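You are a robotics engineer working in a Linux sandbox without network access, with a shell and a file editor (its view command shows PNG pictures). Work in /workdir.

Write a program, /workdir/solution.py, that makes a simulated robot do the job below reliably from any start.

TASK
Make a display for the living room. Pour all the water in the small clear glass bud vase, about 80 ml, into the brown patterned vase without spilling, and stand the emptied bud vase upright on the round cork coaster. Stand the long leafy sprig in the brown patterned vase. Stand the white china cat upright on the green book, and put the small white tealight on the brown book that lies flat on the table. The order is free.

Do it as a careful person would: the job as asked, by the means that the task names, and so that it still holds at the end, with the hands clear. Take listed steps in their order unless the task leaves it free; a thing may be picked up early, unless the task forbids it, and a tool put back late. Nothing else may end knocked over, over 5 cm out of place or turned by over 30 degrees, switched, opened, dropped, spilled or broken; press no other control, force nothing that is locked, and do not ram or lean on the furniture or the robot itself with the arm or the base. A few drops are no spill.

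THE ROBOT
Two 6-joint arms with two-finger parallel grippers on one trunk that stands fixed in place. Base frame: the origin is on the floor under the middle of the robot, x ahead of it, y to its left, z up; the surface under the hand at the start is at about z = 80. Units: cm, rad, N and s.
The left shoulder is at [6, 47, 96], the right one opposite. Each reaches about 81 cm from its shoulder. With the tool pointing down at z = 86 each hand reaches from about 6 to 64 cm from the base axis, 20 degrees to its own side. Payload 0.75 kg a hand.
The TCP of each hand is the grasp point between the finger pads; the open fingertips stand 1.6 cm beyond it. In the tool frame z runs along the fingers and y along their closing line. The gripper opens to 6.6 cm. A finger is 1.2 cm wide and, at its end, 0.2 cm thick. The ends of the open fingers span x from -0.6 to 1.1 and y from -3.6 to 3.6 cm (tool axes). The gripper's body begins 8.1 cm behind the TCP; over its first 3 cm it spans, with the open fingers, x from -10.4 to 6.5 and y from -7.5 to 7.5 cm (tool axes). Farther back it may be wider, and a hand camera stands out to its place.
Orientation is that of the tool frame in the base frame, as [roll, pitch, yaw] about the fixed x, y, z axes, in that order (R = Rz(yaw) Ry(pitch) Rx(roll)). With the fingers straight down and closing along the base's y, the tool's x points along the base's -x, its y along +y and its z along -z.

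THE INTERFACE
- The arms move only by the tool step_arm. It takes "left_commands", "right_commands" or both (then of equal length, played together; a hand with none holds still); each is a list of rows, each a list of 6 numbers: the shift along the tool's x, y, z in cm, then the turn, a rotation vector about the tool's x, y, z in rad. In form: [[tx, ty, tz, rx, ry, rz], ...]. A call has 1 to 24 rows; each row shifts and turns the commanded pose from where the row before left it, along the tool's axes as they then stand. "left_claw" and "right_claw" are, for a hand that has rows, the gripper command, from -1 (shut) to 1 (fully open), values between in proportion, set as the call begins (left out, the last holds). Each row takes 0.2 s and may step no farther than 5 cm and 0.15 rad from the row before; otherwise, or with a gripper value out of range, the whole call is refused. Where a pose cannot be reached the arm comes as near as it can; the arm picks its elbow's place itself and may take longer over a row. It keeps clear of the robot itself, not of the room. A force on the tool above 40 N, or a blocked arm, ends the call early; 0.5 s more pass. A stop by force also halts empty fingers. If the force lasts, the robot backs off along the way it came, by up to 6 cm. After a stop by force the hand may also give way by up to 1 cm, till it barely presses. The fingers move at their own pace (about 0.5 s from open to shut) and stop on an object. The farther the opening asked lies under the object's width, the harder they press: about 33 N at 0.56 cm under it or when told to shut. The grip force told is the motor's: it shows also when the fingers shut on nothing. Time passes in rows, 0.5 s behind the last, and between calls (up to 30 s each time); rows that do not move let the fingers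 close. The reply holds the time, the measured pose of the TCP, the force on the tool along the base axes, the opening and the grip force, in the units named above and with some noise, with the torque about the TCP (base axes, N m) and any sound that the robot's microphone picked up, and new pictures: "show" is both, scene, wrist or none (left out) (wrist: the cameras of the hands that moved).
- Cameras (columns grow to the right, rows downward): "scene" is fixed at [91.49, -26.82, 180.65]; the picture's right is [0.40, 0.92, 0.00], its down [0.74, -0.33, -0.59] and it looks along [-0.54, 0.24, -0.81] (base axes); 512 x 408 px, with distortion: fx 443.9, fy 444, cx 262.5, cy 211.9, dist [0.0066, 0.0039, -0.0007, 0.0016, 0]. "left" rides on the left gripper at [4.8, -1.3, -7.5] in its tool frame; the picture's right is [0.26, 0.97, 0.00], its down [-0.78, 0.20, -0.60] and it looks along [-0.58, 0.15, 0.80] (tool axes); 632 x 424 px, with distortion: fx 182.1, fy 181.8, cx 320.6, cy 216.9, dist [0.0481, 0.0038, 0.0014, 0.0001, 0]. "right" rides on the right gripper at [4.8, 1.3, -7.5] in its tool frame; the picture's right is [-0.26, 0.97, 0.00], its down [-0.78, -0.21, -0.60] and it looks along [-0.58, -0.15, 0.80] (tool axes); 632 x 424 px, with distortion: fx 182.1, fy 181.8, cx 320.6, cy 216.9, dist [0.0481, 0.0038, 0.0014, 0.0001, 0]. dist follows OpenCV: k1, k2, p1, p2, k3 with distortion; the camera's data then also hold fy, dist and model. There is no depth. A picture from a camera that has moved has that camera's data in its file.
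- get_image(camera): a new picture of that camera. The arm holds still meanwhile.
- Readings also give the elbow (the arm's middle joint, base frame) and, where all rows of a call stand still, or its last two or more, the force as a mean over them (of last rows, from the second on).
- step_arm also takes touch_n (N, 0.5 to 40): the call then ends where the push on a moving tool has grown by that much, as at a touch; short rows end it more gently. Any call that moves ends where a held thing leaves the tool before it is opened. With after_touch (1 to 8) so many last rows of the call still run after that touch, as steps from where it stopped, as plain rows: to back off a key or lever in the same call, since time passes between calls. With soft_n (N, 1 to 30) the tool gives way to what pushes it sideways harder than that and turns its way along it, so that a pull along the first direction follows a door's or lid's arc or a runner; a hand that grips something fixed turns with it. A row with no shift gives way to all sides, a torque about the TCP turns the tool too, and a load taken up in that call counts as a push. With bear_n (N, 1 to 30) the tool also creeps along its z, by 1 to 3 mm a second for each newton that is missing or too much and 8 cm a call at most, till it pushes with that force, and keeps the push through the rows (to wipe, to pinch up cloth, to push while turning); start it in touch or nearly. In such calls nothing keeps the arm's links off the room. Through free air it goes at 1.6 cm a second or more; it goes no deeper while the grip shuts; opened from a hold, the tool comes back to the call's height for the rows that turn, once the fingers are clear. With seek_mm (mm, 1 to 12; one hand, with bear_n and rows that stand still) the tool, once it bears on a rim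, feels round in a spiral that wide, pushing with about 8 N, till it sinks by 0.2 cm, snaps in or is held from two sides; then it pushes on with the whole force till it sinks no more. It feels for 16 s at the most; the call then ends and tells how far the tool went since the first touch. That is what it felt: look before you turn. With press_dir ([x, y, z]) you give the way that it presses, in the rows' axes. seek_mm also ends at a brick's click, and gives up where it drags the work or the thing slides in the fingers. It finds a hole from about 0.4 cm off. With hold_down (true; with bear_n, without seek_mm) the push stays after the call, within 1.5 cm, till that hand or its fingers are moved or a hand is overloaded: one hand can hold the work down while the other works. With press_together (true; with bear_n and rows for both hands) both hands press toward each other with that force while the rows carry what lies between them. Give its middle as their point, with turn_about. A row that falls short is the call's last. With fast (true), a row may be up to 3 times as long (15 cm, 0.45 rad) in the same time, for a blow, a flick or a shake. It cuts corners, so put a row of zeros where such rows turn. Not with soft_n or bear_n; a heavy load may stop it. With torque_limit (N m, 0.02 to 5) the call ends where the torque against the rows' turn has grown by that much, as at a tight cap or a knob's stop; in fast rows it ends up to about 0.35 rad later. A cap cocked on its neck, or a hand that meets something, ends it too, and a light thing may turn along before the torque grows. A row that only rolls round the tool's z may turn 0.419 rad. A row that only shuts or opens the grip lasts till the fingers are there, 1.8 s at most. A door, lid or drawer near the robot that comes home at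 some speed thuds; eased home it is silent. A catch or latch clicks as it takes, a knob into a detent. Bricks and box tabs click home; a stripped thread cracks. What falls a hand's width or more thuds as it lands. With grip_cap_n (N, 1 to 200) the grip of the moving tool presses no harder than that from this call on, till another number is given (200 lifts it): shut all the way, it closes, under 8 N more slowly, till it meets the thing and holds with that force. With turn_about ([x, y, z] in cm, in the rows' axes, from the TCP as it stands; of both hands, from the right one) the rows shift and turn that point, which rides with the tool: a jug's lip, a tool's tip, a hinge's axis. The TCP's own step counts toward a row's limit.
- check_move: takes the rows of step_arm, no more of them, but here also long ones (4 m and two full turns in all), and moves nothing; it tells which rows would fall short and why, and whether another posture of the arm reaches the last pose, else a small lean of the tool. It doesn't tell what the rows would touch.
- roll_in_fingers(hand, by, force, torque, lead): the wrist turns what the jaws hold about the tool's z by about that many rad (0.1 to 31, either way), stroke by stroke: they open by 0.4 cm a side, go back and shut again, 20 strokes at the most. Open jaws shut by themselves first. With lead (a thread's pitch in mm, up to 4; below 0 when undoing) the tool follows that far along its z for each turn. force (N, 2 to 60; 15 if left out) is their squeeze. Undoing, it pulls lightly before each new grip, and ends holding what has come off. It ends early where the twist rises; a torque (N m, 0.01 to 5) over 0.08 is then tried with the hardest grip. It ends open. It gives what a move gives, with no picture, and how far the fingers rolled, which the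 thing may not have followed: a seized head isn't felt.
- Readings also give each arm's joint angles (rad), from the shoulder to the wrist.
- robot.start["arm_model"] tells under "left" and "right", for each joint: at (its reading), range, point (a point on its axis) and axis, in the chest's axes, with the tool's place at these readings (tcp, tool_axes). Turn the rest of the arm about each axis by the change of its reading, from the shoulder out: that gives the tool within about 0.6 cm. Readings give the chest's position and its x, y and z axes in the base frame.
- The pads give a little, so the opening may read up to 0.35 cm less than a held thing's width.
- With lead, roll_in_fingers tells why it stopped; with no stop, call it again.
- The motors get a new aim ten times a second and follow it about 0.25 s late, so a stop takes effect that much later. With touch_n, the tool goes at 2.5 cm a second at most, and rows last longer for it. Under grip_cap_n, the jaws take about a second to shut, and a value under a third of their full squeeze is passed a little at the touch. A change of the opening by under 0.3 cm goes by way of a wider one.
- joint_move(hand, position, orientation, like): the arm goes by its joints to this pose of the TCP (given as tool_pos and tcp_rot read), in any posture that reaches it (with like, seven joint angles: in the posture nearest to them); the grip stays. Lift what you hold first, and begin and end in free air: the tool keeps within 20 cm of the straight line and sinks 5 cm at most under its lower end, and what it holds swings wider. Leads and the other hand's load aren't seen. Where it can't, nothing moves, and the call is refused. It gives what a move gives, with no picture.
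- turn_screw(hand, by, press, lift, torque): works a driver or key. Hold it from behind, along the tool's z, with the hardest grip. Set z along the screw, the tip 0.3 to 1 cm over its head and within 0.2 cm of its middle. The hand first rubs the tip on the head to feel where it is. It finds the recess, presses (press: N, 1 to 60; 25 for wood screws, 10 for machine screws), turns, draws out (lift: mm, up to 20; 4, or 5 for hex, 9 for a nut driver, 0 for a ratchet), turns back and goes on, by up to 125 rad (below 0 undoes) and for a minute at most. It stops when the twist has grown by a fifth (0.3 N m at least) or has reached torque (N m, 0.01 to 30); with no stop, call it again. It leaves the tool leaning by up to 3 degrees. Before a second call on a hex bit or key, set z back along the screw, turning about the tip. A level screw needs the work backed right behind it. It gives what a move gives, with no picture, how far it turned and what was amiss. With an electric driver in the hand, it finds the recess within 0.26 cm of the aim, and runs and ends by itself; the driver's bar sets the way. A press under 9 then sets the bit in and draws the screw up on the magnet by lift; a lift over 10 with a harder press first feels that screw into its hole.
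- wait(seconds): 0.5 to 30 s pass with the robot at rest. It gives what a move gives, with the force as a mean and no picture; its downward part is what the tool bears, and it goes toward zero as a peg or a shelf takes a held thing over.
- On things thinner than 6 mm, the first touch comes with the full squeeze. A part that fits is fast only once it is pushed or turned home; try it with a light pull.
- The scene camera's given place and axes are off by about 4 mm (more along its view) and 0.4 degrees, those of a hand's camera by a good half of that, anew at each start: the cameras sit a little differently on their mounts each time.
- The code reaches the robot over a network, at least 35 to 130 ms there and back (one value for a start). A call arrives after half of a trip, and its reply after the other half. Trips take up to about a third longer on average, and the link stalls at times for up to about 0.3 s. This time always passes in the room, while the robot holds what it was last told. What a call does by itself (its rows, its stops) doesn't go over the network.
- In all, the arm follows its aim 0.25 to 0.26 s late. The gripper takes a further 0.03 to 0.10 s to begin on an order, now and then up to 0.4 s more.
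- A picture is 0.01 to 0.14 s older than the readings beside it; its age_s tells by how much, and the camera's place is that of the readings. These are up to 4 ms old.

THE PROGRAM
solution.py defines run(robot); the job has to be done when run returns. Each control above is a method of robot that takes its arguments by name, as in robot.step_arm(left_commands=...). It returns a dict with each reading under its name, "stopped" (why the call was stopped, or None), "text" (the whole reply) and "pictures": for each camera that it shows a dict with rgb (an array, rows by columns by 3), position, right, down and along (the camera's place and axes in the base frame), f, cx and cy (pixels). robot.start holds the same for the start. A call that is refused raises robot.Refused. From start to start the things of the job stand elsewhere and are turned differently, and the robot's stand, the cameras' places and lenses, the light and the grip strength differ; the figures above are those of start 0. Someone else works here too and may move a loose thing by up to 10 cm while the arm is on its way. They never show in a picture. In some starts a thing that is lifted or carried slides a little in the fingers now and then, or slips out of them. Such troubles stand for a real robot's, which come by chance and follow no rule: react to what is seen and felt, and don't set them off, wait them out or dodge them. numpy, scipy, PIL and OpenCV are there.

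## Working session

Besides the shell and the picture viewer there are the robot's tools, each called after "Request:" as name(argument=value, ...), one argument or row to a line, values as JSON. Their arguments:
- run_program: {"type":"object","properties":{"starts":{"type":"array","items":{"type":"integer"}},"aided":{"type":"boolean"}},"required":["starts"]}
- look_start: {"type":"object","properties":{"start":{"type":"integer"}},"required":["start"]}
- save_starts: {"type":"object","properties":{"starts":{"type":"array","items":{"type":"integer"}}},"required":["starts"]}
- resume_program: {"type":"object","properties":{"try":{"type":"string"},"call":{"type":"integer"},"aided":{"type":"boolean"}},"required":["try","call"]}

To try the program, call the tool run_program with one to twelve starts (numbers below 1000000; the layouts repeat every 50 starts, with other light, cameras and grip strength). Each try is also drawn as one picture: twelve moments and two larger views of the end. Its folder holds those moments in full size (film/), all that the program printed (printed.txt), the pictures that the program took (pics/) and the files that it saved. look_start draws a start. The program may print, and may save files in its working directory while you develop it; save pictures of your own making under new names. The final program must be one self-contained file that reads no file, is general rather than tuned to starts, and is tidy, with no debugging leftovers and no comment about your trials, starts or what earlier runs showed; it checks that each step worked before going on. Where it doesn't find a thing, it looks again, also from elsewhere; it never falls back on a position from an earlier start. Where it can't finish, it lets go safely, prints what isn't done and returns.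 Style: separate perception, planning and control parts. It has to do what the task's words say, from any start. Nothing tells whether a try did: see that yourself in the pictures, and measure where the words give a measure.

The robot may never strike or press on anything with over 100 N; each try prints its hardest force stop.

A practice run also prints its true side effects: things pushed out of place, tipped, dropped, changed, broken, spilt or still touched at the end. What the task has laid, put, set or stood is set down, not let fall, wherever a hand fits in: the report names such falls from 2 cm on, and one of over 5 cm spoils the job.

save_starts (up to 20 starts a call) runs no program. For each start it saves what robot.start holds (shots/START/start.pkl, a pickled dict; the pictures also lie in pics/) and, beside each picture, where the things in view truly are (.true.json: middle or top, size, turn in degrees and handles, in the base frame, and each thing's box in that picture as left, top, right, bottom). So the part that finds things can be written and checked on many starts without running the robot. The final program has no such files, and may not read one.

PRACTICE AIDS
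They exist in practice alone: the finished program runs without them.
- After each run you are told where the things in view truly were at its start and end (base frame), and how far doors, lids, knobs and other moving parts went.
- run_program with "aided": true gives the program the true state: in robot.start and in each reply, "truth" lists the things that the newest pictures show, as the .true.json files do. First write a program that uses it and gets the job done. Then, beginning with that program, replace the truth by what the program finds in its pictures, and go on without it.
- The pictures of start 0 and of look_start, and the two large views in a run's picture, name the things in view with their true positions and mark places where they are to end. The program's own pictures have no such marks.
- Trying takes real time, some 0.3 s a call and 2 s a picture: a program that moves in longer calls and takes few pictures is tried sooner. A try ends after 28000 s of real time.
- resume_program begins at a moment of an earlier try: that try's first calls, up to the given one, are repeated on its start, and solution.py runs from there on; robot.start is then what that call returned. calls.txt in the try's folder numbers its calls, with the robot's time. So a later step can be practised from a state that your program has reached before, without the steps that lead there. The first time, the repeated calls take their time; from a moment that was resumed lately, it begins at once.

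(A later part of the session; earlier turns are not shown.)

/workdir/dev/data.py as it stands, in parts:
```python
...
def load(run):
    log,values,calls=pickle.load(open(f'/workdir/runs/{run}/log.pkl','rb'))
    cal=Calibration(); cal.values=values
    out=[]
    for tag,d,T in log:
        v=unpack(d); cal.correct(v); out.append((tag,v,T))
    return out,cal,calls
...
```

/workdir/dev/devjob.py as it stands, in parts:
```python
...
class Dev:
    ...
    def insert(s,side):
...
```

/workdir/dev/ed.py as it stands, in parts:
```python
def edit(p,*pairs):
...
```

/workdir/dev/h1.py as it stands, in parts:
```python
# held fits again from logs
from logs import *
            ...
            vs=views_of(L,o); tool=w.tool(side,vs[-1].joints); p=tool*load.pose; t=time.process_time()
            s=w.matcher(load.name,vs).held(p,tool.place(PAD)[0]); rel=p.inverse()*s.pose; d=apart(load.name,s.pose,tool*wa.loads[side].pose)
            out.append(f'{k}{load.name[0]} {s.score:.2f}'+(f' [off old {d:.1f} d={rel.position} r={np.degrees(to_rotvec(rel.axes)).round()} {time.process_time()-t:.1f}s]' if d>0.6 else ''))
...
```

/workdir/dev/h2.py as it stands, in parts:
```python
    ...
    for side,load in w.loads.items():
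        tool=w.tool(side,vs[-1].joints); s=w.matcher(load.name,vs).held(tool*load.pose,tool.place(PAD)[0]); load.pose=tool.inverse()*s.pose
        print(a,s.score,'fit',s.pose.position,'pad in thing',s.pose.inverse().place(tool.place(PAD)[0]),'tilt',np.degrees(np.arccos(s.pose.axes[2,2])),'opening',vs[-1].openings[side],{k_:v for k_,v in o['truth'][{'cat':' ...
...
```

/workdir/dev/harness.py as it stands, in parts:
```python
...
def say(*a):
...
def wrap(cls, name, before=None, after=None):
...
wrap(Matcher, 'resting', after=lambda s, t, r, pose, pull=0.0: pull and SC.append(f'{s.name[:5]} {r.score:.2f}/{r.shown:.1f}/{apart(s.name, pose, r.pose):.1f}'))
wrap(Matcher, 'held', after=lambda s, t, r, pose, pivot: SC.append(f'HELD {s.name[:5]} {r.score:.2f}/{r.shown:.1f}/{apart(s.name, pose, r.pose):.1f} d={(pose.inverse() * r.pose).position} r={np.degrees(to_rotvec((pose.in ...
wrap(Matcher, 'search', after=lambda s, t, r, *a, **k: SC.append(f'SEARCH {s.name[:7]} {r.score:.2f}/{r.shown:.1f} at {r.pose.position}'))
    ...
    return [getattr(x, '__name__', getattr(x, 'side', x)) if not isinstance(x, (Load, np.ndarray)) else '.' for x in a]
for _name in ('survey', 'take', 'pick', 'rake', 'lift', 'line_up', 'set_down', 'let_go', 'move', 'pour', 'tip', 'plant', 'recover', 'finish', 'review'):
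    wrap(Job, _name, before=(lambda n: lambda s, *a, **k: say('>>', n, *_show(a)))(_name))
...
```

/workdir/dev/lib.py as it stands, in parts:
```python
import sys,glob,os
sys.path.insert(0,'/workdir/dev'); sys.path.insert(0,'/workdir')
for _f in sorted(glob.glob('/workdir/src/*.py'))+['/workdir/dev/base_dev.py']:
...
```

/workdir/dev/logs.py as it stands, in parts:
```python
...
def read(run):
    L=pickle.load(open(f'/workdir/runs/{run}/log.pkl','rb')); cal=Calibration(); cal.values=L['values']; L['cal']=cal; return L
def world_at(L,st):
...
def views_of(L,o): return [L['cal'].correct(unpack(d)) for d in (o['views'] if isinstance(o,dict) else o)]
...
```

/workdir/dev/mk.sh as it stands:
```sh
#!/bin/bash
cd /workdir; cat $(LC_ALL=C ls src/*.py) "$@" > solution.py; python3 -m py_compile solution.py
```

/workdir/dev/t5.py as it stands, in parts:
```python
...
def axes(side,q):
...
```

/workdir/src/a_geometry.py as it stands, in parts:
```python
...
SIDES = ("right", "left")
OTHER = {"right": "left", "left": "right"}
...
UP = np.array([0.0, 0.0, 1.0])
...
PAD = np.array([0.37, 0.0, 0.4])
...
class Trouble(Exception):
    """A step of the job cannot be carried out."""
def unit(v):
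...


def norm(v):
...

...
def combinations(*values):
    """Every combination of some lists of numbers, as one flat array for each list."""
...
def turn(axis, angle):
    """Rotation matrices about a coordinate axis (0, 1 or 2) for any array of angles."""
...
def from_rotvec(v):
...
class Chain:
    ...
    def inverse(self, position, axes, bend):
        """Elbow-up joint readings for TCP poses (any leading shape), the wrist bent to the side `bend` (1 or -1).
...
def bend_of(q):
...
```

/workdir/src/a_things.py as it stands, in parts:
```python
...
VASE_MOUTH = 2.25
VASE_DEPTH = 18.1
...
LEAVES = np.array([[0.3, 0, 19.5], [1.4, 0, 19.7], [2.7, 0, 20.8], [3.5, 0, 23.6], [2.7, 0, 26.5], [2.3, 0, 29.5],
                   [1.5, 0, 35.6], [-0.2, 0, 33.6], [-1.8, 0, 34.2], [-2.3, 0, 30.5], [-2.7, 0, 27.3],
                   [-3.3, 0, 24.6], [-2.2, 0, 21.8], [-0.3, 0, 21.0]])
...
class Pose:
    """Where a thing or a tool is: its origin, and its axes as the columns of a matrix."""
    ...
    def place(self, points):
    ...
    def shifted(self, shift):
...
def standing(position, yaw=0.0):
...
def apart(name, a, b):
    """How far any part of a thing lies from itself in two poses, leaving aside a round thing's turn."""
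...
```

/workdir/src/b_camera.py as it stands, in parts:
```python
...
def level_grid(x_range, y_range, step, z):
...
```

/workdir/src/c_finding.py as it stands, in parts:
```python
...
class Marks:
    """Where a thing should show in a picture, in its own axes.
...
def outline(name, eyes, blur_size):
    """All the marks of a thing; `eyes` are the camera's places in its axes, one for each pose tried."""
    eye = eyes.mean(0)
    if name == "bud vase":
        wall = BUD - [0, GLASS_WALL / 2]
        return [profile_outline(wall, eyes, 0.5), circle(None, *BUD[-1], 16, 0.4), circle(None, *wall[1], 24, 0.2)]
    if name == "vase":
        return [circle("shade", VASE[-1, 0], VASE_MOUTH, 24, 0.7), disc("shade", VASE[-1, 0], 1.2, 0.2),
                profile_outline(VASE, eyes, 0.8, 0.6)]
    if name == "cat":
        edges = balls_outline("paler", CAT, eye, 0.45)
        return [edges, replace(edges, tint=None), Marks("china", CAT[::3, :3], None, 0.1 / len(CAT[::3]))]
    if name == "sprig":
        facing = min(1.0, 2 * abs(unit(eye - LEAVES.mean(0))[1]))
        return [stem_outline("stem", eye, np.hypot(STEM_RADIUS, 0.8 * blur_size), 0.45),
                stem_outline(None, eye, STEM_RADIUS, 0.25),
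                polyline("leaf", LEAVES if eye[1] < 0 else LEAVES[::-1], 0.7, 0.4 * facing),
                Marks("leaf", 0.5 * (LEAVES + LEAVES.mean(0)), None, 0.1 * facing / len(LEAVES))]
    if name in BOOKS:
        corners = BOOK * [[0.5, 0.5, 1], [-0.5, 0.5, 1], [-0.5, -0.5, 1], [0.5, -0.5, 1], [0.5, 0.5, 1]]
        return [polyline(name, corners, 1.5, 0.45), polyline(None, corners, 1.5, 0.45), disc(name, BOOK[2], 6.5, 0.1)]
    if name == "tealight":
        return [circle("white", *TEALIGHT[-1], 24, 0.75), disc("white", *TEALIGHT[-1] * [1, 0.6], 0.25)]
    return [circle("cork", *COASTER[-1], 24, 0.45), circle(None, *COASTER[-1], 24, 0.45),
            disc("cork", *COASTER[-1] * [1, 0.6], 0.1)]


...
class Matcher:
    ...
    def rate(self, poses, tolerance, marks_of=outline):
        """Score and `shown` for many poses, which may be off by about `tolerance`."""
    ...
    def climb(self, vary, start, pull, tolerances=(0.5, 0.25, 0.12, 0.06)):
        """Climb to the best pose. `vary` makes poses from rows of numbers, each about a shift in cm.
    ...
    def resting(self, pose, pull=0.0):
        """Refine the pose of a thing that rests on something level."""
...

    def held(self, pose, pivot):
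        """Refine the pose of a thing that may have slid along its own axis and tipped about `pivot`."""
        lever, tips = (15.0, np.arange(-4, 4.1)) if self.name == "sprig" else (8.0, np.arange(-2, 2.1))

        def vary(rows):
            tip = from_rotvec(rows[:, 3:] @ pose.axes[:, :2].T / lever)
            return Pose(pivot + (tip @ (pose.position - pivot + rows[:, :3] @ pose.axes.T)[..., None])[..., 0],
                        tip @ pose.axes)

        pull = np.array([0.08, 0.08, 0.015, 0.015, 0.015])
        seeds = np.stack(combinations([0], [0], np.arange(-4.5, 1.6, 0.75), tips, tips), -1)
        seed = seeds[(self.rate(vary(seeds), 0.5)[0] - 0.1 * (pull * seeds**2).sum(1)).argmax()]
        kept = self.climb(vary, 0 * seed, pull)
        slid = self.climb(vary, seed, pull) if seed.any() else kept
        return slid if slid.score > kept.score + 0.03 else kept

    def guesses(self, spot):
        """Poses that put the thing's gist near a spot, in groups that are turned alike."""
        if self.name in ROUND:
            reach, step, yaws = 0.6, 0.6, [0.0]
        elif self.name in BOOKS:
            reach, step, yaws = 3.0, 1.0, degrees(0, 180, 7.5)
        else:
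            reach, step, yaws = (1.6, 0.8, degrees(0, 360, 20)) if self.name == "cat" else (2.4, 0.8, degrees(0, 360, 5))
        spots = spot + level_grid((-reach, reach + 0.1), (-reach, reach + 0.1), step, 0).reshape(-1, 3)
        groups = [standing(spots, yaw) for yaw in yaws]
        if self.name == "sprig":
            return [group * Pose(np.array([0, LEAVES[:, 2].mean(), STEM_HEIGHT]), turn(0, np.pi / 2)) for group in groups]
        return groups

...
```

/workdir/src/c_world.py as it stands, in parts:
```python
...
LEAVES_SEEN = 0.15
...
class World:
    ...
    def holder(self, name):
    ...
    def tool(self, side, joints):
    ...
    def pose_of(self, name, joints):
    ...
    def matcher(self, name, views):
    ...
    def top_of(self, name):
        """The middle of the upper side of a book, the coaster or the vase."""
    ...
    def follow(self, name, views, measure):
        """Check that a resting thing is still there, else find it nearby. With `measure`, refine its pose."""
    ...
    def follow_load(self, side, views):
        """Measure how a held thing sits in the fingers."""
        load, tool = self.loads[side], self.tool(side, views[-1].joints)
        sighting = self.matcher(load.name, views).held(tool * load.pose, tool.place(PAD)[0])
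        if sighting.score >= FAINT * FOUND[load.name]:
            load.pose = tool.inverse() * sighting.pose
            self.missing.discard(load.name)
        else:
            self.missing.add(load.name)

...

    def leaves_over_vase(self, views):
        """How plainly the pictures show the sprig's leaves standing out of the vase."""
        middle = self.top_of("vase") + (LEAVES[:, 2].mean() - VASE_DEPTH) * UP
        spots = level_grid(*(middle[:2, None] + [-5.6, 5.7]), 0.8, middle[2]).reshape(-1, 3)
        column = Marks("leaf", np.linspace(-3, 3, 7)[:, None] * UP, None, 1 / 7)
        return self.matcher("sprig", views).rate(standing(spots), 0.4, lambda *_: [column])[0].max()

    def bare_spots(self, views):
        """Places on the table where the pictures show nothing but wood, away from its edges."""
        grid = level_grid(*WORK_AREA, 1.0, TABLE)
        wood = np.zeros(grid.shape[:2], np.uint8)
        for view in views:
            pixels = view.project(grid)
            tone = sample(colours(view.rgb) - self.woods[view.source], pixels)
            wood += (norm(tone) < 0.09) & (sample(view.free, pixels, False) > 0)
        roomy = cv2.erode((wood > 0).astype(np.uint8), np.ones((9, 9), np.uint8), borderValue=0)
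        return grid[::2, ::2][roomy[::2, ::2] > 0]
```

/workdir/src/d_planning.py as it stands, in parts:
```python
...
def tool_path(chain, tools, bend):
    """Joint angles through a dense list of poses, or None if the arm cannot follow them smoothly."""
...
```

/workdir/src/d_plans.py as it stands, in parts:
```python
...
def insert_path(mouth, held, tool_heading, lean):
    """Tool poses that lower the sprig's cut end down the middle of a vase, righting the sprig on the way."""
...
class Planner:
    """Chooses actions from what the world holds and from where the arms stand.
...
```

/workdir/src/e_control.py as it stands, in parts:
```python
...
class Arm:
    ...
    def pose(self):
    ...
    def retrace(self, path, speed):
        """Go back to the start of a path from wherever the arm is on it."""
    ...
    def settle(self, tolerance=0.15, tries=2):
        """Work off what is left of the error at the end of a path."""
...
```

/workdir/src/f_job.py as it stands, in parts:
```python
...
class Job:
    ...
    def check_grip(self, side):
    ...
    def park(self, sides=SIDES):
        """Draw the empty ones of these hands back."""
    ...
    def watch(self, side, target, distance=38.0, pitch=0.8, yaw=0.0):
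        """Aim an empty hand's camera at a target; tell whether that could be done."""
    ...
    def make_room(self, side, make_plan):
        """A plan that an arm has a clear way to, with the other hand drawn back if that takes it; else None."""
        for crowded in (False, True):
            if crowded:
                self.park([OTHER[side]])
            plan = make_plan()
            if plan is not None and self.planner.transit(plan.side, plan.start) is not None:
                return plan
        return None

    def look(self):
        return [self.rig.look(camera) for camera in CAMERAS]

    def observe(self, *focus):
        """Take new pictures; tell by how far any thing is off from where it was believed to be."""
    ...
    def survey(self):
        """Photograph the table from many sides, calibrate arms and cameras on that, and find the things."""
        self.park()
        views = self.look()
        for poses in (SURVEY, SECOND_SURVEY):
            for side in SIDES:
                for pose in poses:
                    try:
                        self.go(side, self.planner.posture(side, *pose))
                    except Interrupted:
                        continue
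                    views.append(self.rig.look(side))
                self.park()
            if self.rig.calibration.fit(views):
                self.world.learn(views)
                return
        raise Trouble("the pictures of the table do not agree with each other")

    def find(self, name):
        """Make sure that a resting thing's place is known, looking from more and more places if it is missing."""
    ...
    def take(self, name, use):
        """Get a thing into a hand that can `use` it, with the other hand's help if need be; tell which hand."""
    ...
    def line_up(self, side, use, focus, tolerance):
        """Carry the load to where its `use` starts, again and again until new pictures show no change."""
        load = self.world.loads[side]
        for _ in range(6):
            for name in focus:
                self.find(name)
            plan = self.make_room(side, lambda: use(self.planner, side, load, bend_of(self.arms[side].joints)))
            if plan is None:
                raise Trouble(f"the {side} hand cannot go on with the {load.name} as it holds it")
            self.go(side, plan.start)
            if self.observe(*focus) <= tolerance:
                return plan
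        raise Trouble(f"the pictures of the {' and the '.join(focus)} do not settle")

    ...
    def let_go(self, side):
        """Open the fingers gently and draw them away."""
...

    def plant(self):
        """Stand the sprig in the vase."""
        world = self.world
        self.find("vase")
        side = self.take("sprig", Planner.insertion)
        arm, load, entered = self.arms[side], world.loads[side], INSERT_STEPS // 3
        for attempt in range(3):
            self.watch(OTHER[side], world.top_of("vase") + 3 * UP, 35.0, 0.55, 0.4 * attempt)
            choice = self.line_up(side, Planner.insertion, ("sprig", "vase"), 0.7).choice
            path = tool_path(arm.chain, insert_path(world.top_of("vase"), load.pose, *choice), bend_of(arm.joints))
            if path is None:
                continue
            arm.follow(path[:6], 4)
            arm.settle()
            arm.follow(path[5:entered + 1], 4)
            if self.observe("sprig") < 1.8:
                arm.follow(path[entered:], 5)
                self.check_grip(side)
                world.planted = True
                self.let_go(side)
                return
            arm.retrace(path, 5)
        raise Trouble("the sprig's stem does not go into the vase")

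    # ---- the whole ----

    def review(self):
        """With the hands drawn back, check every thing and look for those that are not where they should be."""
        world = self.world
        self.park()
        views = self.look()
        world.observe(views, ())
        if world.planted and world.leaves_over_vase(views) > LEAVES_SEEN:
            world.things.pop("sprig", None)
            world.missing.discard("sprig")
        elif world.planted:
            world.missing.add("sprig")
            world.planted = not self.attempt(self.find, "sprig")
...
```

```bash
cd /workdir; cat dev/ed.py; cp -r src src_old5; cat > /tmp/e1.py <<'EOF'
import sys; sys.path.insert(0,'/workdir/dev')
from ed import edit
edit('src/c_finding.py',
(('    def held(self, pose, pivot):','    def guesses(self, spot):'),
'''    def held(self, pose, tool):
        """Refine the pose of a held thing, which may have slid along its own axis and swung between the jaws."""
        lever, swings = (15.0, np.arange(-6, 6.1)) if self.name == "sprig" else (8.0, np.arange(-2, 2.1))
        pivot, closing, along = tool.place(PAD)[0], tool.axes[:, 1], pose.axes[:, 2]
        ways = np.array([unit(np.cross(closing, along)), closing, along])

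        def vary(rows):
            tip = from_rotvec(rows[:, 3:] @ ways[:2] / lever)
            return Pose(pivot + (tip @ (pose.position - pivot + rows[:, :3] @ ways)[..., None])[..., 0], tip @ pose.axes)

        pull = np.array([0.08, 0.08, 0.015, 0.15 if self.name == "sprig" else 0.03, 0.015])
        seeds = np.stack(combinations([0], [0], np.arange(-4.5, 1.6, 0.75), [0], swings), -1)
        seed = seeds[(self.rate(vary(seeds), 0.5)[0] - 0.1 * (pull * seeds**2).sum(1)).argmax()]
        kept = self.climb(vary, 0 * seed, pull)
        slid = self.climb(vary, seed, pull) if seed.any() else kept
        return slid if slid.score > kept.score + 0.03 else kept

'''),
('''        facing = min(1.0, 2 * abs(unit(eye - LEAVES.mean(0))[1]))
''','''        # The leaves pass for a flat shape only from their broad side and not from too near.
        facing = min(1.0, 2 * abs(unit(eye - LEAVES.mean(0))[1])) * min(1.0, norm(eye - LEAVES).min() / 15)**2
'''))
edit('src/c_world.py',('.held(tool * load.pose, tool.place(PAD)[0])','.held(tool * load.pose, tool)'))
EOF
python3 /tmp/e1.py; sed -n '/def held/,/def guesses/p' src/c_finding.py | tail -5; cat dev/lib.py | head -20
sed -i 's/held(p,tool.place(PAD)\[0\])/held(p,tool)/' dev/h1.py; sed -i 's/held(tool\*load.pose,tool.place(PAD)\[0\])/held(tool*load.pose,tool)/' dev/h2.py
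```

```text
def edit(p,*pairs):
    p='/workdir/'+p; s=open(p).read()
    for a,b in pairs:
        if isinstance(a,tuple):
            i=s.index(a[0]); j=s.index(a[1],i) if a[1] else len(s); s=s[:i]+b+s[j:]
        else:
            assert s.count(a)==1,(s.count(a),a); s=s.replace(a,b)
    open(p,'w').write(s)
        kept = self.climb(vary, 0 * seed, pull)
        slid = self.climb(vary, seed, pull) if seed.any() else kept
        return slid if slid.score > kept.score + 0.03 else kept

    def guesses(self, spot):
import sys,glob,os
sys.path.insert(0,'/workdir/dev'); sys.path.insert(0,'/workdir')
for _f in sorted(glob.glob('/workdir/src/*.py'))+['/workdir/dev/base_dev.py']:
    exec(compile(open(_f).read(),_f,'exec'))
from mos import mosaic
from tools_truth import start as saved_start
```

```bash
cd /workdir/dev; export OMP_NUM_THREADS=1 OPENBLAS_NUM_THREADS=1; cat > s2.py <<'EOF'
# chained refits of the held sprig, and resting sprig scores
from logs import *
import glob,os
for d in sorted(glob.glob('/workdir/runs/%s_*'%sys.argv[1])):
    run=os.path.basename(d)
    if not os.path.exists(d+'/log.pkl'): continue
    L=read(run); cur={}; out=[]
    for k,o in enumerate(L['obs']):
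        if 'sprig' not in o['focus'] or o['focus'][0]=='search': continue
        w=world_at(L,o['before']); wa=world_at(L,o['after']); vs=views_of(L,o); side=w.holder('sprig')
        if side is None:
            cur={}
            if o['shift']<1.2:
                s=w.matcher('sprig',vs).resting(w.things['sprig'],0.08); out.append('%dR %.2f/%.1f'%(k,s.score,apart('sprig',s.pose,wa.things['sprig'])))
            continue
        load=w.loads[side]; load.pose=cur.get(side,load.pose); tool=w.tool(side,vs[-1].joints); p=tool*load.pose
        s=w.matcher('sprig',vs).held(p,tool); cur[side]=tool.inverse()*s.pose
        old=tool*wa.loads[side].pose
        out.append('%d%s %.2f mv%.1f old%.1f'%(k,side[0],s.score,apart('sprig',p,s.pose),norm(old.position-s.pose.position)))
    print(run[2:].replace('_start','_'),' | '.join(out),flush=True)
EOF
(python3 s2.py 015 > /tmp/a.txt &  python3 s2.py 013 > /tmp/b.txt; wait); cat /tmp/a.txt /tmp/b.txt; python3 h2.py 015_start55:22
```

```text
5_1 19R 0.52/0.0 | 20R 0.52/0.0 | 21l 0.48 mv2.6 old0.0 | 22l 0.45 mv0.2 old0.0 | 23l 0.45 mv0.3 old0.2 | 24r 0.36 mv0.3 old0.2 | 25r 0.29 mv0.1 old0.2
5_11 18R 0.50/0.4 | 19R 0.49/0.4 | 20r 0.41 mv0.5 old0.1 | 21r 0.37 mv0.3 old0.1
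5_12 19R 0.50/0.1 | 20R 0.50/0.0 | 21r 0.37 mv0.5 old0.1 | 22r 0.37 mv0.3 old0.2 | 23r 0.30 mv0.2 old0.9
5_14 18R 0.55/0.0 | 19R 0.55/0.1 | 20r 0.41 mv0.7 old0.0 | 21r 0.40 mv0.1 old0.1 | 22r 0.32 mv0.2 old0.6
5_15 18R 0.49/0.0 | 19R 0.50/0.0 | 20r 0.38 mv0.3 old0.7 | 21r 0.31 mv0.6 old0.6
5_18 18R 0.52/0.0 | 19R 0.52/0.2 | 20r 0.37 mv0.9 old0.3 | 21r 0.41 mv0.7 old0.4 | 22r 0.36 mv0.6 old0.8
5_21 19R 0.49/0.2 | 20R 0.53/0.3 | 21r 0.37 mv0.6 old0.3 | 22r 0.34 mv0.1 old0.2
5_4 18R 0.51/0.2 | 19R 0.51/0.2 | 20r 0.39 mv0.6 old0.1 | 21r 0.36 mv0.1 old0.2
5_55 18R 0.51/0.0 | 20R 0.46/0.1 | 21R 0.47/0.2 | 22r 0.25 mv0.7 old3.7 | 23r 0.24 mv0.3 old3.5 | 24r 0.25 mv0.4 old3.2
5_8 26R 0.55/0.3 | 27R 0.55/0.5 | 28r 0.46 mv0.8 old0.2 | 29r 0.44 mv0.3 old0.2 | 30r 0.42 mv0.1 old0.1
5_86 18R 0.57/0.0 | 20R 0.56/0.0 | 21R 0.57/0.0 | 22l 0.42 mv0.9 old0.0 | 23l 0.48 mv0.3 old0.0 | 24l 0.49 mv0.3 old0.1 | 25r 0.38 mv0.4 old0.2 | 26r 0.31 mv0.3 old0.2
5_9 18R 0.54/0.1 | 19R 0.54/0.1 | 20r 0.37 mv0.7 old0.6 | 21r 0.38 mv0.2 old0.4 | 22r 0.31 mv0.4 old0.4
3_16 18R 0.52/0.0 | 19R 0.53/0.0 | 20r 0.37 mv0.9 old1.0 | 21r 0.36 mv0.5 old1.0
3_17 18R 0.54/0.4 | 19R 0.52/0.4 | 20r 0.37 mv0.4 old0.1 | 21r 0.33 mv0.1 old0.1
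3_19 18R 0.55/0.0 | 19R 0.54/0.0 | 20l 0.45 mv0.3 old0.0 | 21l 0.43 mv0.3 old0.0 | 22l 0.46 mv0.1 old0.2 | 23r 0.37 mv0.6 old0.0 | 24r 0.33 mv0.1 old0.1
3_2 18R 0.56/0.0 | 19R 0.55/0.0 | 20l 0.44 mv4.6 old0.3 | 21l 0.45 mv0.9 old0.3 | 22l 0.43 mv0.3 old0.5 | 23l 0.44 mv0.5 old0.5 | 24l 0.44 mv0.5 old0.1 | 25l 0.42 mv0.2 old0.0 | 26r 0.34 mv0.6 old0.3 | 27r 0.27 mv0.2 old0.6
3_20 21R 0.60/0.0 | 22R 0.60/0.0 | 23l 0.47 mv1.7 old0.2 | 24l 0.42 mv0.1 old0.1 | 25l 0.41 mv0.4 old0.4 | 26r 0.42 mv0.4 old0.1 | 27r 0.37 mv0.4 old0.1
3_23 22R 0.54/0.1 | 24R 0.42/0.0 | 25R 0.39/0.0 | 26r 0.43 mv0.6 old0.1 | 27r 0.40 mv0.2 old0.1
3_34 33R 0.51/0.2 | 35R 0.52/0.0 | 36R 0.55/0.0 | 37r 0.41 mv0.6 old0.0 | 38r 0.37 mv0.6 old0.1
3_36 18R 0.57/0.0 | 20R 0.56/0.0 | 21R 0.55/0.0 | 22l 0.44 mv5.7 old0.0 | 23l 0.41 mv0.2 old0.3 | 24l 0.38 mv0.4 old0.4 | 25r 0.38 mv0.6 old0.1 | 26r 0.33 mv0.2 old0.1
3_5 19R 0.52/0.0 | 21R 0.52/0.0 | 23R 0.53/0.0 | 26R 0.54/0.0 | 27R 0.56/0.0 | 28r 0.43 mv0.8 old0.1 | 29r 0.43 mv0.2 old0.0 | 30r 0.39 mv0.5 old0.3
3_6 39R 0.52/0.0 | 41R 0.49/0.0 | 42R 0.51/0.0 | 44R 0.47/0.0 | 45R 0.49/0.0 | 46r 0.41 mv1.0 old0.1 | 47r 0.36 mv0.5 old0.1 | 48r 0.34 mv1.0 old1.0
015_start55:22 0.2525339576352895 fit [ 50.88  -3.92 103.14] pad in thing [[-0.2   0.91 18.32]] tilt 21.818918777378375 opening 0.45 {'centre': [44.2, -7.2, 119.8], 'size': [7.1, 1.2, 36.0], 'yaw': 110.0, 'tilt': 20, 'foot_top_z': [102.5, 137.1]} 109.09216926081292
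```

View /workdir/view/a.png

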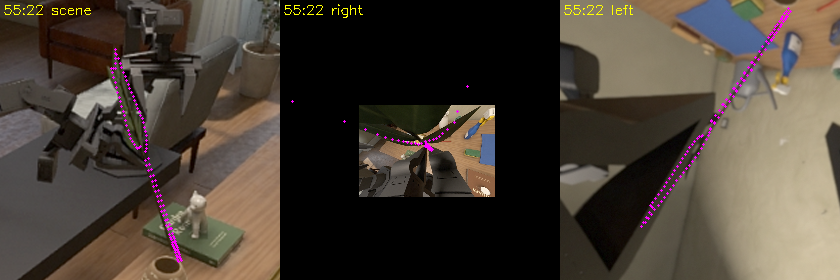

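```bash
cd /workdir/dev; export OMP_NUM_THREADS=1 OPENBLAS_NUM_THREADS=1; cat > s3.py <<'EOF'
# null scores for the held sprig, and recovery from wrong starts
from logs import *
import glob,os
for d in sorted(glob.glob('/workdir/runs/%s_*'%sys.argv[1])):
    run=os.path.basename(d)
    if not os.path.exists(d+'/log.pkl'): continue
    L=read(run); out=[]; first=True
    for k,o in enumerate(L['obs']):
        if o['focus']!=('sprig','vase') or not first: continue
        first=False
        w=world_at(L,o['before']); vs=views_of(L,o); side=w.holder('sprig'); load=w.loads[side]; tool=w.tool(side,vs[-1].joints)
        m=w.matcher('sprig',vs); s=m.held(tool*load.pose,tool); good=tool.inverse()*s.pose; out.append('%d %.2f null'%(k,s.score))
        for sh in ([0,4,0],[0,-4,0],[0,0,5]):
            t2=tool.shifted(tool.axes@sh); out.append('%.2f'%m.held(t2*good,t2).score)
        out.append('wrong')
        for ang,sl in ((12,0),(-12,0),(20,2),(-20,3),(5,3.5),(-6,-1.2),(35,0),(-35,0)):
            R=turn(1,np.radians(ang)); p=Pose(PAD+R@(good.position+sl*good.axes[:,2]-PAD),R@good.axes)
            r=m.held(tool*p,tool); out.append('%.1f/%.2f'%(norm(r.pose.position-s.pose.position),r.score))
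    print(run[2:].replace('_start','_'),' '.join(out),flush=True)
EOF
(python3 s3.py 015 > /tmp/a.txt &  python3 s3.py 013 > /tmp/b.txt; wait); cat /tmp/a.txt /tmp/b.txt
```

```text
5_1 24 0.36 null 0.10 0.07 0.07 wrong 0.3/0.36 0.1/0.36 0.1/0.36 0.0/0.36 0.0/0.36 0.1/0.36 5.2/0.06 15.8/0.10
5_11 20 0.41 null 0.05 0.06 0.12 wrong 0.1/0.41 0.1/0.41 0.1/0.41 0.1/0.41 0.1/0.41 0.3/0.40 2.3/0.23 2.4/0.20
5_12 21 0.37 null 0.08 0.10 0.11 wrong 0.0/0.37 0.1/0.37 0.3/0.37 0.1/0.37 0.1/0.37 0.6/0.37 12.2/0.08 10.8/0.03
5_14 20 0.41 null 0.10 0.08 0.06 wrong 0.1/0.40 0.2/0.40 0.1/0.41 0.1/0.41 0.0/0.41 0.1/0.41 6.5/0.08 11.1/0.03
5_15 20 0.38 null 0.05 0.03 0.28 wrong 1.2/0.37 0.3/0.38 0.4/0.38 0.2/0.38 0.4/0.38 0.5/0.37 1.3/0.38 1.0/0.34
5_18 20 0.37 null 0.29 0.27 0.05 wrong 0.1/0.38 0.1/0.38 0.2/0.38 0.1/0.38 0.1/0.38 1.0/0.38 11.8/0.08 10.9/0.05
5_21 21 0.37 null 0.06 0.05 0.15 wrong 0.7/0.35 0.7/0.36 0.0/0.37 0.2/0.37 0.1/0.37 0.4/0.37 10.5/0.15 3.3/0.12
5_4 20 0.39 null 0.09 0.04 0.12 wrong 0.0/0.39 0.1/0.39 0.0/0.39 0.1/0.39 0.1/0.39 0.1/0.39 2.1/0.22 0.1/0.39
5_55 22 0.25 null 0.18 0.16 0.03 wrong 0.1/0.25 0.1/0.25 0.0/0.25 0.0/0.25 0.0/0.25 0.3/0.25 7.5/0.07 10.6/0.05
5_8 28 0.46 null 0.03 0.07 0.24 wrong 0.1/0.46 0.0/0.46 0.0/0.46 0.0/0.46 0.1/0.46 0.1/0.46 2.8/0.33 3.3/0.29
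5_86 25 0.38 null 0.11 0.06 0.07 wrong 0.1/0.38 0.3/0.37 0.1/0.38 0.1/0.38 0.1/0.38 0.2/0.37 3.6/0.15 13.2/0.15
5_9 20 0.37 null 0.29 0.21 0.13 wrong 0.1/0.37 0.1/0.37 0.0/0.37 0.1/0.37 0.2/0.37 0.5/0.36 5.3/0.08 11.8/0.11
3_16 20 0.37 null 0.05 0.10 0.20 wrong 0.0/0.37 0.0/0.37 0.0/0.37 0.0/0.37 0.0/0.37 1.0/0.36 9.9/0.08 11.2/0.27
3_17 20 0.37 null 0.03 0.03 0.14 wrong 0.2/0.36 0.0/0.37 0.1/0.37 0.1/0.37 0.0/0.37 0.1/0.37 10.9/0.12 0.5/0.34
3_19 23 0.37 null 0.10 0.15 0.06 wrong 0.3/0.37 0.0/0.38 0.1/0.38 0.0/0.38 0.1/0.38 0.3/0.37 5.2/0.09 10.1/0.05
3_2 26 0.34 null 0.09 0.08 0.11 wrong 0.3/0.35 0.7/0.33 0.1/0.34 0.4/0.34 3.7/0.31 0.9/0.33 16.5/0.06 11.5/0.08
3_20 26 0.42 null 0.22 0.15 0.11 wrong 0.2/0.41 0.1/0.42 0.0/0.42 0.1/0.42 0.0/0.42 0.1/0.42 0.2/0.40 3.5/0.16
3_23 26 0.43 null 0.26 0.27 0.15 wrong 0.1/0.43 0.0/0.43 0.1/0.43 0.1/0.43 0.1/0.43 0.8/0.40 10.9/0.06 5.5/0.21
3_34 37 0.41 null 0.07 0.10 0.18 wrong 0.0/0.41 0.0/0.41 0.4/0.40 0.0/0.41 0.4/0.40 0.4/0.40 3.5/0.11 4.7/0.29
3_36 25 0.38 null 0.08 0.06 0.24 wrong 0.0/0.38 0.0/0.38 0.0/0.38 0.1/0.38 0.0/0.38 0.2/0.38 3.4/0.26 2.8/0.20
3_5 28 0.43 null 0.06 0.06 0.14 wrong 0.4/0.42 0.3/0.42 0.4/0.43 0.0/0.43 0.0/0.43 0.5/0.43 10.3/0.05 10.5/0.19
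3_6 46 0.41 null 0.07 0.07 0.13 wrong 0.8/0.41 0.7/0.41 0.7/0.40 0.0/0.41 0.7/0.41 0.8/0.41 11.4/0.05 5.7/0.18
```

```bash
cd /workdir; cat > /tmp/e1.py <<'EOF'
import sys; sys.path.insert(0,'/workdir/dev')
from ed import edit
edit('src/c_finding.py',('(15.0, np.arange(-6, 6.1))','(15.0, np.arange(-9, 9.1))'))
edit('src/c_world.py',
(('    def leaves_over_vase(self, views):','    def bare_spots(self, views):'),
'''    def stem_in_vase(self, joints):
        """Whether the held sprig's stem passes through the vase's mouth."""
        mouth = self.pose_of("sprig", joints).inverse().place(self.top_of("vase"))[0]
        return norm(mouth[:2]) < VASE_MOUTH

    def leaves_over_vase(self, views):
        """How plainly two pictures agree that the sprig's leaves stand out of the vase."""
        middle = self.top_of("vase") + (LEAVES[:, 2].mean() - VASE_DEPTH) * UP
        spots = standing(level_grid(*(middle[:2, None] + [-5.6, 5.7]), 0.5, middle[2]).reshape(-1, 3))
        column = Marks("leaf", np.linspace(-3, 3, 7)[:, None] * UP, None, 1 / 7)
        scores = [self.matcher("sprig", [view]).rate(spots, 0.4, lambda *_: [column])[0] for view in views]
        return np.sort(scores, 0)[-min(2, len(views))].max()

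'''))
edit('src/f_job.py',
('''        load = self.world.loads[side]
        for _ in range(6):
''','''        load = self.world.loads[side]
        for count in range(6):
'''),
('''                return plan
        raise Trouble(f"the pictures of the {' and the '.join(focus)} do not settle")
''','''                return plan
            if load.name in self.world.missing:
                foot = self.world.pose_of(load.name, self.rig.joints).position
                self.watch(OTHER[side], foot + 2 * UP, 28.0, 0.55, 0.5 * (-1)**count)
        raise Trouble(f"the pictures of the {' and the '.join(focus)} do not settle")
'''),
(('    def plant(self):','    # ---- the whole ----'),
'''    def plant(self):
        """Stand the sprig in the vase."""
        self.find("vase")
        side = self.take("sprig", Planner.insertion)
        for yaw in (0.0, -0.5, 0.5):
            self.watch(OTHER[side], self.world.top_of("vase") + 3 * UP, 35.0, 0.55, yaw)
            if self.insert(self.arms[side], self.line_up(side, Planner.insertion, ("sprig", "vase"), 0.7).choice):
                self.world.planted = True
                self.let_go(side)
                return
        raise Trouble("the sprig's stem does not go into the vase")

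    def insert(self, arm, choice):
        """Lower the stem by stages, drawing it back if it is not seen going into the vase; tell whether it is in."""
        tools = insert_path(self.world.top_of("vase"), self.world.loads[arm.side].pose, *choice)
        path = tool_path(arm.chain, tools, bend_of(arm.joints))
        if path is None:
            return False
        above, entered, deep = (int(share * len(path)) for share in (0.12, 0.34, 0.62))
        arm.follow(path[:above + 1], 4)
        arm.settle()
        for stage, tolerance in ((path[above:entered + 1], 1.8), (path[entered:deep + 1], 3.0)):
            arm.follow(stage, 4)
            if self.observe("sprig") > tolerance or not self.world.stem_in_vase(self.rig.joints):
                arm.retrace(path, 5)
                return False
        arm.follow(path[deep:], 5)
        self.check_grip(arm.side)
        return True

    def sprig_stands(self):
        """Look at the room above the vase from three sides; tell whether the leaves are there."""
        views = [self.rig.look(side) for side in SIDES if self.watch(side, self.world.top_of("vase") + 8 * UP, 38.0, 0.55)]
        self.park()
        return self.world.leaves_over_vase(views + [self.rig.look("scene")]) > LEAVES_SEEN

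'''),
('''        views = self.look()
        world.observe(views, ())
        if world.planted and world.leaves_over_vase(views) > LEAVES_SEEN:
''','''        self.observe()
        if world.planted and self.sprig_stands():
'''))
EOF
python3 /tmp/e1.py; sed -i 's/after=lambda s, t, r, pose, pivot:/after=lambda s, t, r, pose, tool:/' dev/harness.py
sed -i "s/'tip', 'plant', 'recover'/'tip', 'plant', 'insert', 'recover'/" dev/harness.py
cat >> dev/harness.py <<'EOF'
wrap(World, 'stem_in_vase', after=lambda s, t, r, joints: say('stem in vase', r, s.pose_of('sprig', joints).inverse().place(s.top_of('vase'))[0]))
EOF
for r in 8 86 1 18; do echo "== $r"; grep -n -i -B2 -A2 "TROUBLE\|STOPPED" runs/015_start$r/trace.txt | cut -c1-260; done
```

```text
== 8
33-       vase 0.65/1.0/0.0 | green 0.56/0.8/0.2 | brown 0.49/0.6/0.4 | teali 0.23/1.8/0.4 | SEARCH tealigh 0.33/2.1 at [40.41 18.1  80.  ] | coast 0.51/0.5/0.1 | sprig 0.56/1.0/0.1 | bud v 0.29/0.8/0.1 | cat 0.37/1.0/0.3
34-[94 213s] search tealight True SEARCH tealigh 0.72/2.1 at [41.43 21.02 80.  ]
35:[95 216s] TROUBLE no grasp on the tealight is within reach @ approach < pick < take < move
36-[95 216s] >> recover
37-[96 218s] >> review
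== 86
86-[205 390s] obs#21 ('sprig',) shift 0.00 missing 
87-       vase 0.65/1.8/0.0 | green 0.49/0.4/0.1 | brown 0.38/0.4/0.1 | coast 0.33/0.2/0.3 | sprig 0.57/0.9/0.0 | cat 0.39/0.6/0.2 | teali 0.57/0.4/0.2 | bud v 0.35/0.6/0.3
88:[207 392s] STOPPED stopped in row 1 (left hand): the force on the tool passed its limit at 40 N (the readings are from after the stop); the commanded pose is now the measured one
89-[209 395s] reach_for True opening 0.47 q [-0.54  1.03  0.83 -0.59  0.87 -1.9 ]
90-[209 395s] >> lift left .
== 1
83-[194 372s] obs#20 ('sprig',) shift 0.04 missing 
84-       vase 0.69/1.8/0.1 | green 0.51/0.4/0.2 | brown 0.33/0.5/0.7 | coast 0.43/0.3/0.1 | sprig 0.52/0.8/0.0 | cat 0.41/0.4/0.4 | teali 0.56/0.5/0.2 | bud v 0.34/0.7/0.4
85:[196 376s] STOPPED stopped in row 1 (left hand): the force on the tool passed its limit at 40 N (the readings are from after the stop); the commanded pose is now the measured one
86-[198 378s] reach_for True opening 0.44 q [-0.47  1.03  0.81 -0.49  0.96 -1.76]
87-[198 378s] >> lift left .
== 18
82-[187 360s] obs#19 ('sprig',) shift 0.16 missing 
83-       vase 0.69/1.8/0.1 | green 0.39/0.2/0.1 | brown 0.43/0.7/0.4 | coast 0.35/0.2/0.1 | sprig 0.45/0.8/0.2 | cat 0.32/0.2/0.1 | teali 0.45/0.8/0.1 | bud v 0.40/0.3/0.2
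84:[189 364s] STOPPED stopped in row 1 (right hand): the force on the tool passed its limit at 40 N (the readings are from after the stop); the commanded pose is now the measured one
85-[191 367s] reach_for True opening 0.47 q [ 0.52  1.09  0.74  0.61  0.91 -1.47]
86-[191 367s] >> lift right .
```

```bash
cd /workdir/dev; export OMP_NUM_THREADS=1 OPENBLAS_NUM_THREADS=1; cat fake.py | head -80
```

```text
# kinematic stand-in for the robot with mocked perception, to catch programming errors before a try
from lib import *
import lib, json, os, traceback
def free_inverse(ch,p,A,near):
    g=lib.__dict__; lo,hi,sw=g['JOINT_LOW'],g['JOINT_HIGH'],g['STRAIGHT_WRIST']
    g['JOINT_LOW'],g['JOINT_HIGH'],g['STRAIGHT_WRIST']=lo-0.11,hi+0.11,0
    qs=[ch.inverse(p,A,b) for b in (1.,-1.)]
    g['JOINT_LOW'],g['JOINT_HIGH'],g['STRAIGHT_WRIST']=lo,hi,sw
    return min(qs,key=lambda q:np.nan_to_num(np.abs(q-near).sum(),nan=np.inf))
WIDTH={'cat':3.85,'tealight':3.65,'bud vase':1.6,'sprig':0.44}
class Fake:
    class Refused(Exception): pass
    def __init__(s,i,seed=None):
        s.start=saved_start(i); s.r=dict(s.start); s.q={k:from_reading(k,s.r[k+'_joint angles']) for k in SIDES}
        s.q={k:q-Arm(None,k).lag(q)[0] for k,q in s.q.items()}
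        s.n=s.p=0; s.W=saved_world(i); s.held={}; s.low=(9,''); s.rng=np.random.default_rng(seed); s.move=None if seed is None else s.rng.choice(list(HANDLING)+['vase','coaster'])
        s.notes=[]; s.act={}
    def real(s,k):
        a=Arm(None,k); a.payload=HANDLING[s.held[k][0]].mass if k in s.held else 0
        sag,fr=a.lag(s.q[k]); s.act[k]=np.clip(s.act.get(k,s.q[k]+sag),s.q[k]+sag-fr,s.q[k]+sag+fr); return s.act[k]
    def tool(s,k): return Pose(*NOMINAL[k].forward(s.real(k)))
    def out(s,text=''):
        s.n+=1
        for k in SIDES: s.r[k+'_joint angles']=to_reading(k,s.real(k))
        s.r['stopped']=None; s.r['text']=text; return dict(s.r)
    def joint_move(s,hand,position,orientation,like): s.q[hand]=from_reading(hand,like); return s.out()
    def wait(s,seconds): s.r['t']+=seconds; return s.out()
    def get_image(s,camera): s.p+=1; return {'pictures':s.start['pictures']}
    def disturb(s,side):
        if s.move is None or any(n==s.move for n,_ in s.held.values()): return
        p=s.W[s.move]; mid=p.place(surface(s.move)).mean(0)
        if norm(s.tool(side).position-mid)<(22 if s.move=='vase' else 14):
            for _ in range(50):
                new=p.shifted(s.rng.uniform(5,10)*heading(np.array(s.rng.uniform(0,6.3)))); pts=new.place(surface(s.move))
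                if pts[:,0].min()>27 and all(obstacle(n,o).distance(pts).min()>2 for n,o in s.W.items() if n!=s.move):
                    s.W[s.move]=new; s.notes.append(f'moved {s.move} {(new.position-p.position)[:2]}'); break
            s.move=None
    def step_arm(s,**k):
        for side in SIDES:
            if side+'_claw' in k:
                o=3.3*(k[side+'_claw']+1); t=s.tool(side)
                if side in s.held and o>WIDTH[s.held[side][0]]+0.2: s.held.pop(side)
                if o<0.1:
                    for n,w in WIDTH.items():
                        pts=s.W[n].place(np.linspace(0,{'sprig':19,'bud vase':12,'cat':9,'tealight':1}[n],40)[:,None]*UP)
                        if norm(pts-t.place([0.37,0,0.8])).min()<1.5: o=w; s.held[side]=(n,t.inverse()*s.W[n])
                s.r[side+'_opening']=o
            for row in k.get(side+'_commands',[]):
                assert norm(np.array(row[:3]))<=5 and norm(np.array(row[3:]))<=0.15
                p,A=NOMINAL[side].forward(s.q[side]); q=free_inverse(NOMINAL[side],p+A@row[:3],A@from_rotvec(row[3:]),s.q[side])
                if not np.isfinite(q).all(): s.notes.append(f'!!! unreachable row {s.q[side]}'); return s.out('out of reach')
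                if np.abs(q-s.q[side]).max()>0.5: s.notes.append(f'!!! jump {s.q[side]} {q}')
                s.q[side]=q; s.r['t']+=0.2; s.real(side)
                if side in s.held: s.W[s.held[side][0]]=s.tool(side)*s.held[side][1]
                for n,o in s.W.items():
                    if all(n!=h for h,_ in s.held.values()):
                        c=Space(NOMINAL[side],{n:obstacle(n,o)},6,(),(n,)).clearance(s.real(side))[0]
                        s.low=min(s.low,(round(float(c),2),n))
            if side+'_commands' in k: s.disturb(side)
        s.r['t']+=0.6
        return s.out()
def mock(f):
    Calibration.fit=lambda s,v:True
    Rig.look=lambda s,c:(setattr(f,'p',f.p+1),type('V',(),dict(joints=s.joints,source=c)))[1]
    def learn(s,views):
        s.things=dict(f.W); s.missing=set(); g=level_grid((32,66),(-40,20),2.0,TABLE).reshape(-1,3)
        s.bare=g[np.min([obstacle(n,p).distance(g+0.3*UP) for n,p in f.W.items()],0)>4]
    def search(s,name,views,reach=np.inf): s.things[name]=f.W[name]; s.missing.discard(name); return True
    def follow(s,name,views,measure):
        p=f.W[name]
        if name!='sprig': p=standing(at_height(p.position,s.things[name].position[2]),bearing(p.axes[:,0]))
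        s.things[name]=p
    def follow_load(s,side,views): s.loads[side].pose=s.tool(side,views[-1].joints).inverse()*f.W[s.loads[side].name]
    World.learn,World.search,World.follow,World.follow_load=learn,search,follow,follow_load
    World.water_line=lambda s,v:0.0; World.leaves_over_vase=lambda s,v:1.0
PICK=Job.pick
if __name__=='__main__':
    for a in sys.argv[1:]:
        i,_,seed=a.partition(':'); f=Fake(int(i),int(seed) if seed else None); mock(f); t=time.process_time()
        picks=[]; Job.pick=lambda s,n,u,*a_: (lambda r:(picks.append(n[0]+r[0].upper()+('*' if u.__name__ in ('offer','to_middle') else '')),r)[1])(PICK(s,n,u,*a_))
```

```bash
cd /workdir/dev; export OMP_NUM_THREADS=1 OPENBLAS_NUM_THREADS=1; python3 fake.py 0 4 22 2>&1 | cut -c1-300; cd ..; dev/mk.sh dev/harness.py
```

```text
0 calls 120 pics 97 t 339 cpu 11 low (1.13, 'sprig') off [0.0, 0.0, 0.0, 0.1] cL tR bR sR []
4 calls 117 pics 94 t 331 cpu 10 low (1.9, 'vase') off [0.0, 0.0, 0.0, 0.1] cL tR bR sR []
22 calls 117 pics 94 t 329 cpu 10 low (1.46, 'vase') off [0.0, 0.0, 0.0, 0.1] cL tR bR sR []
```

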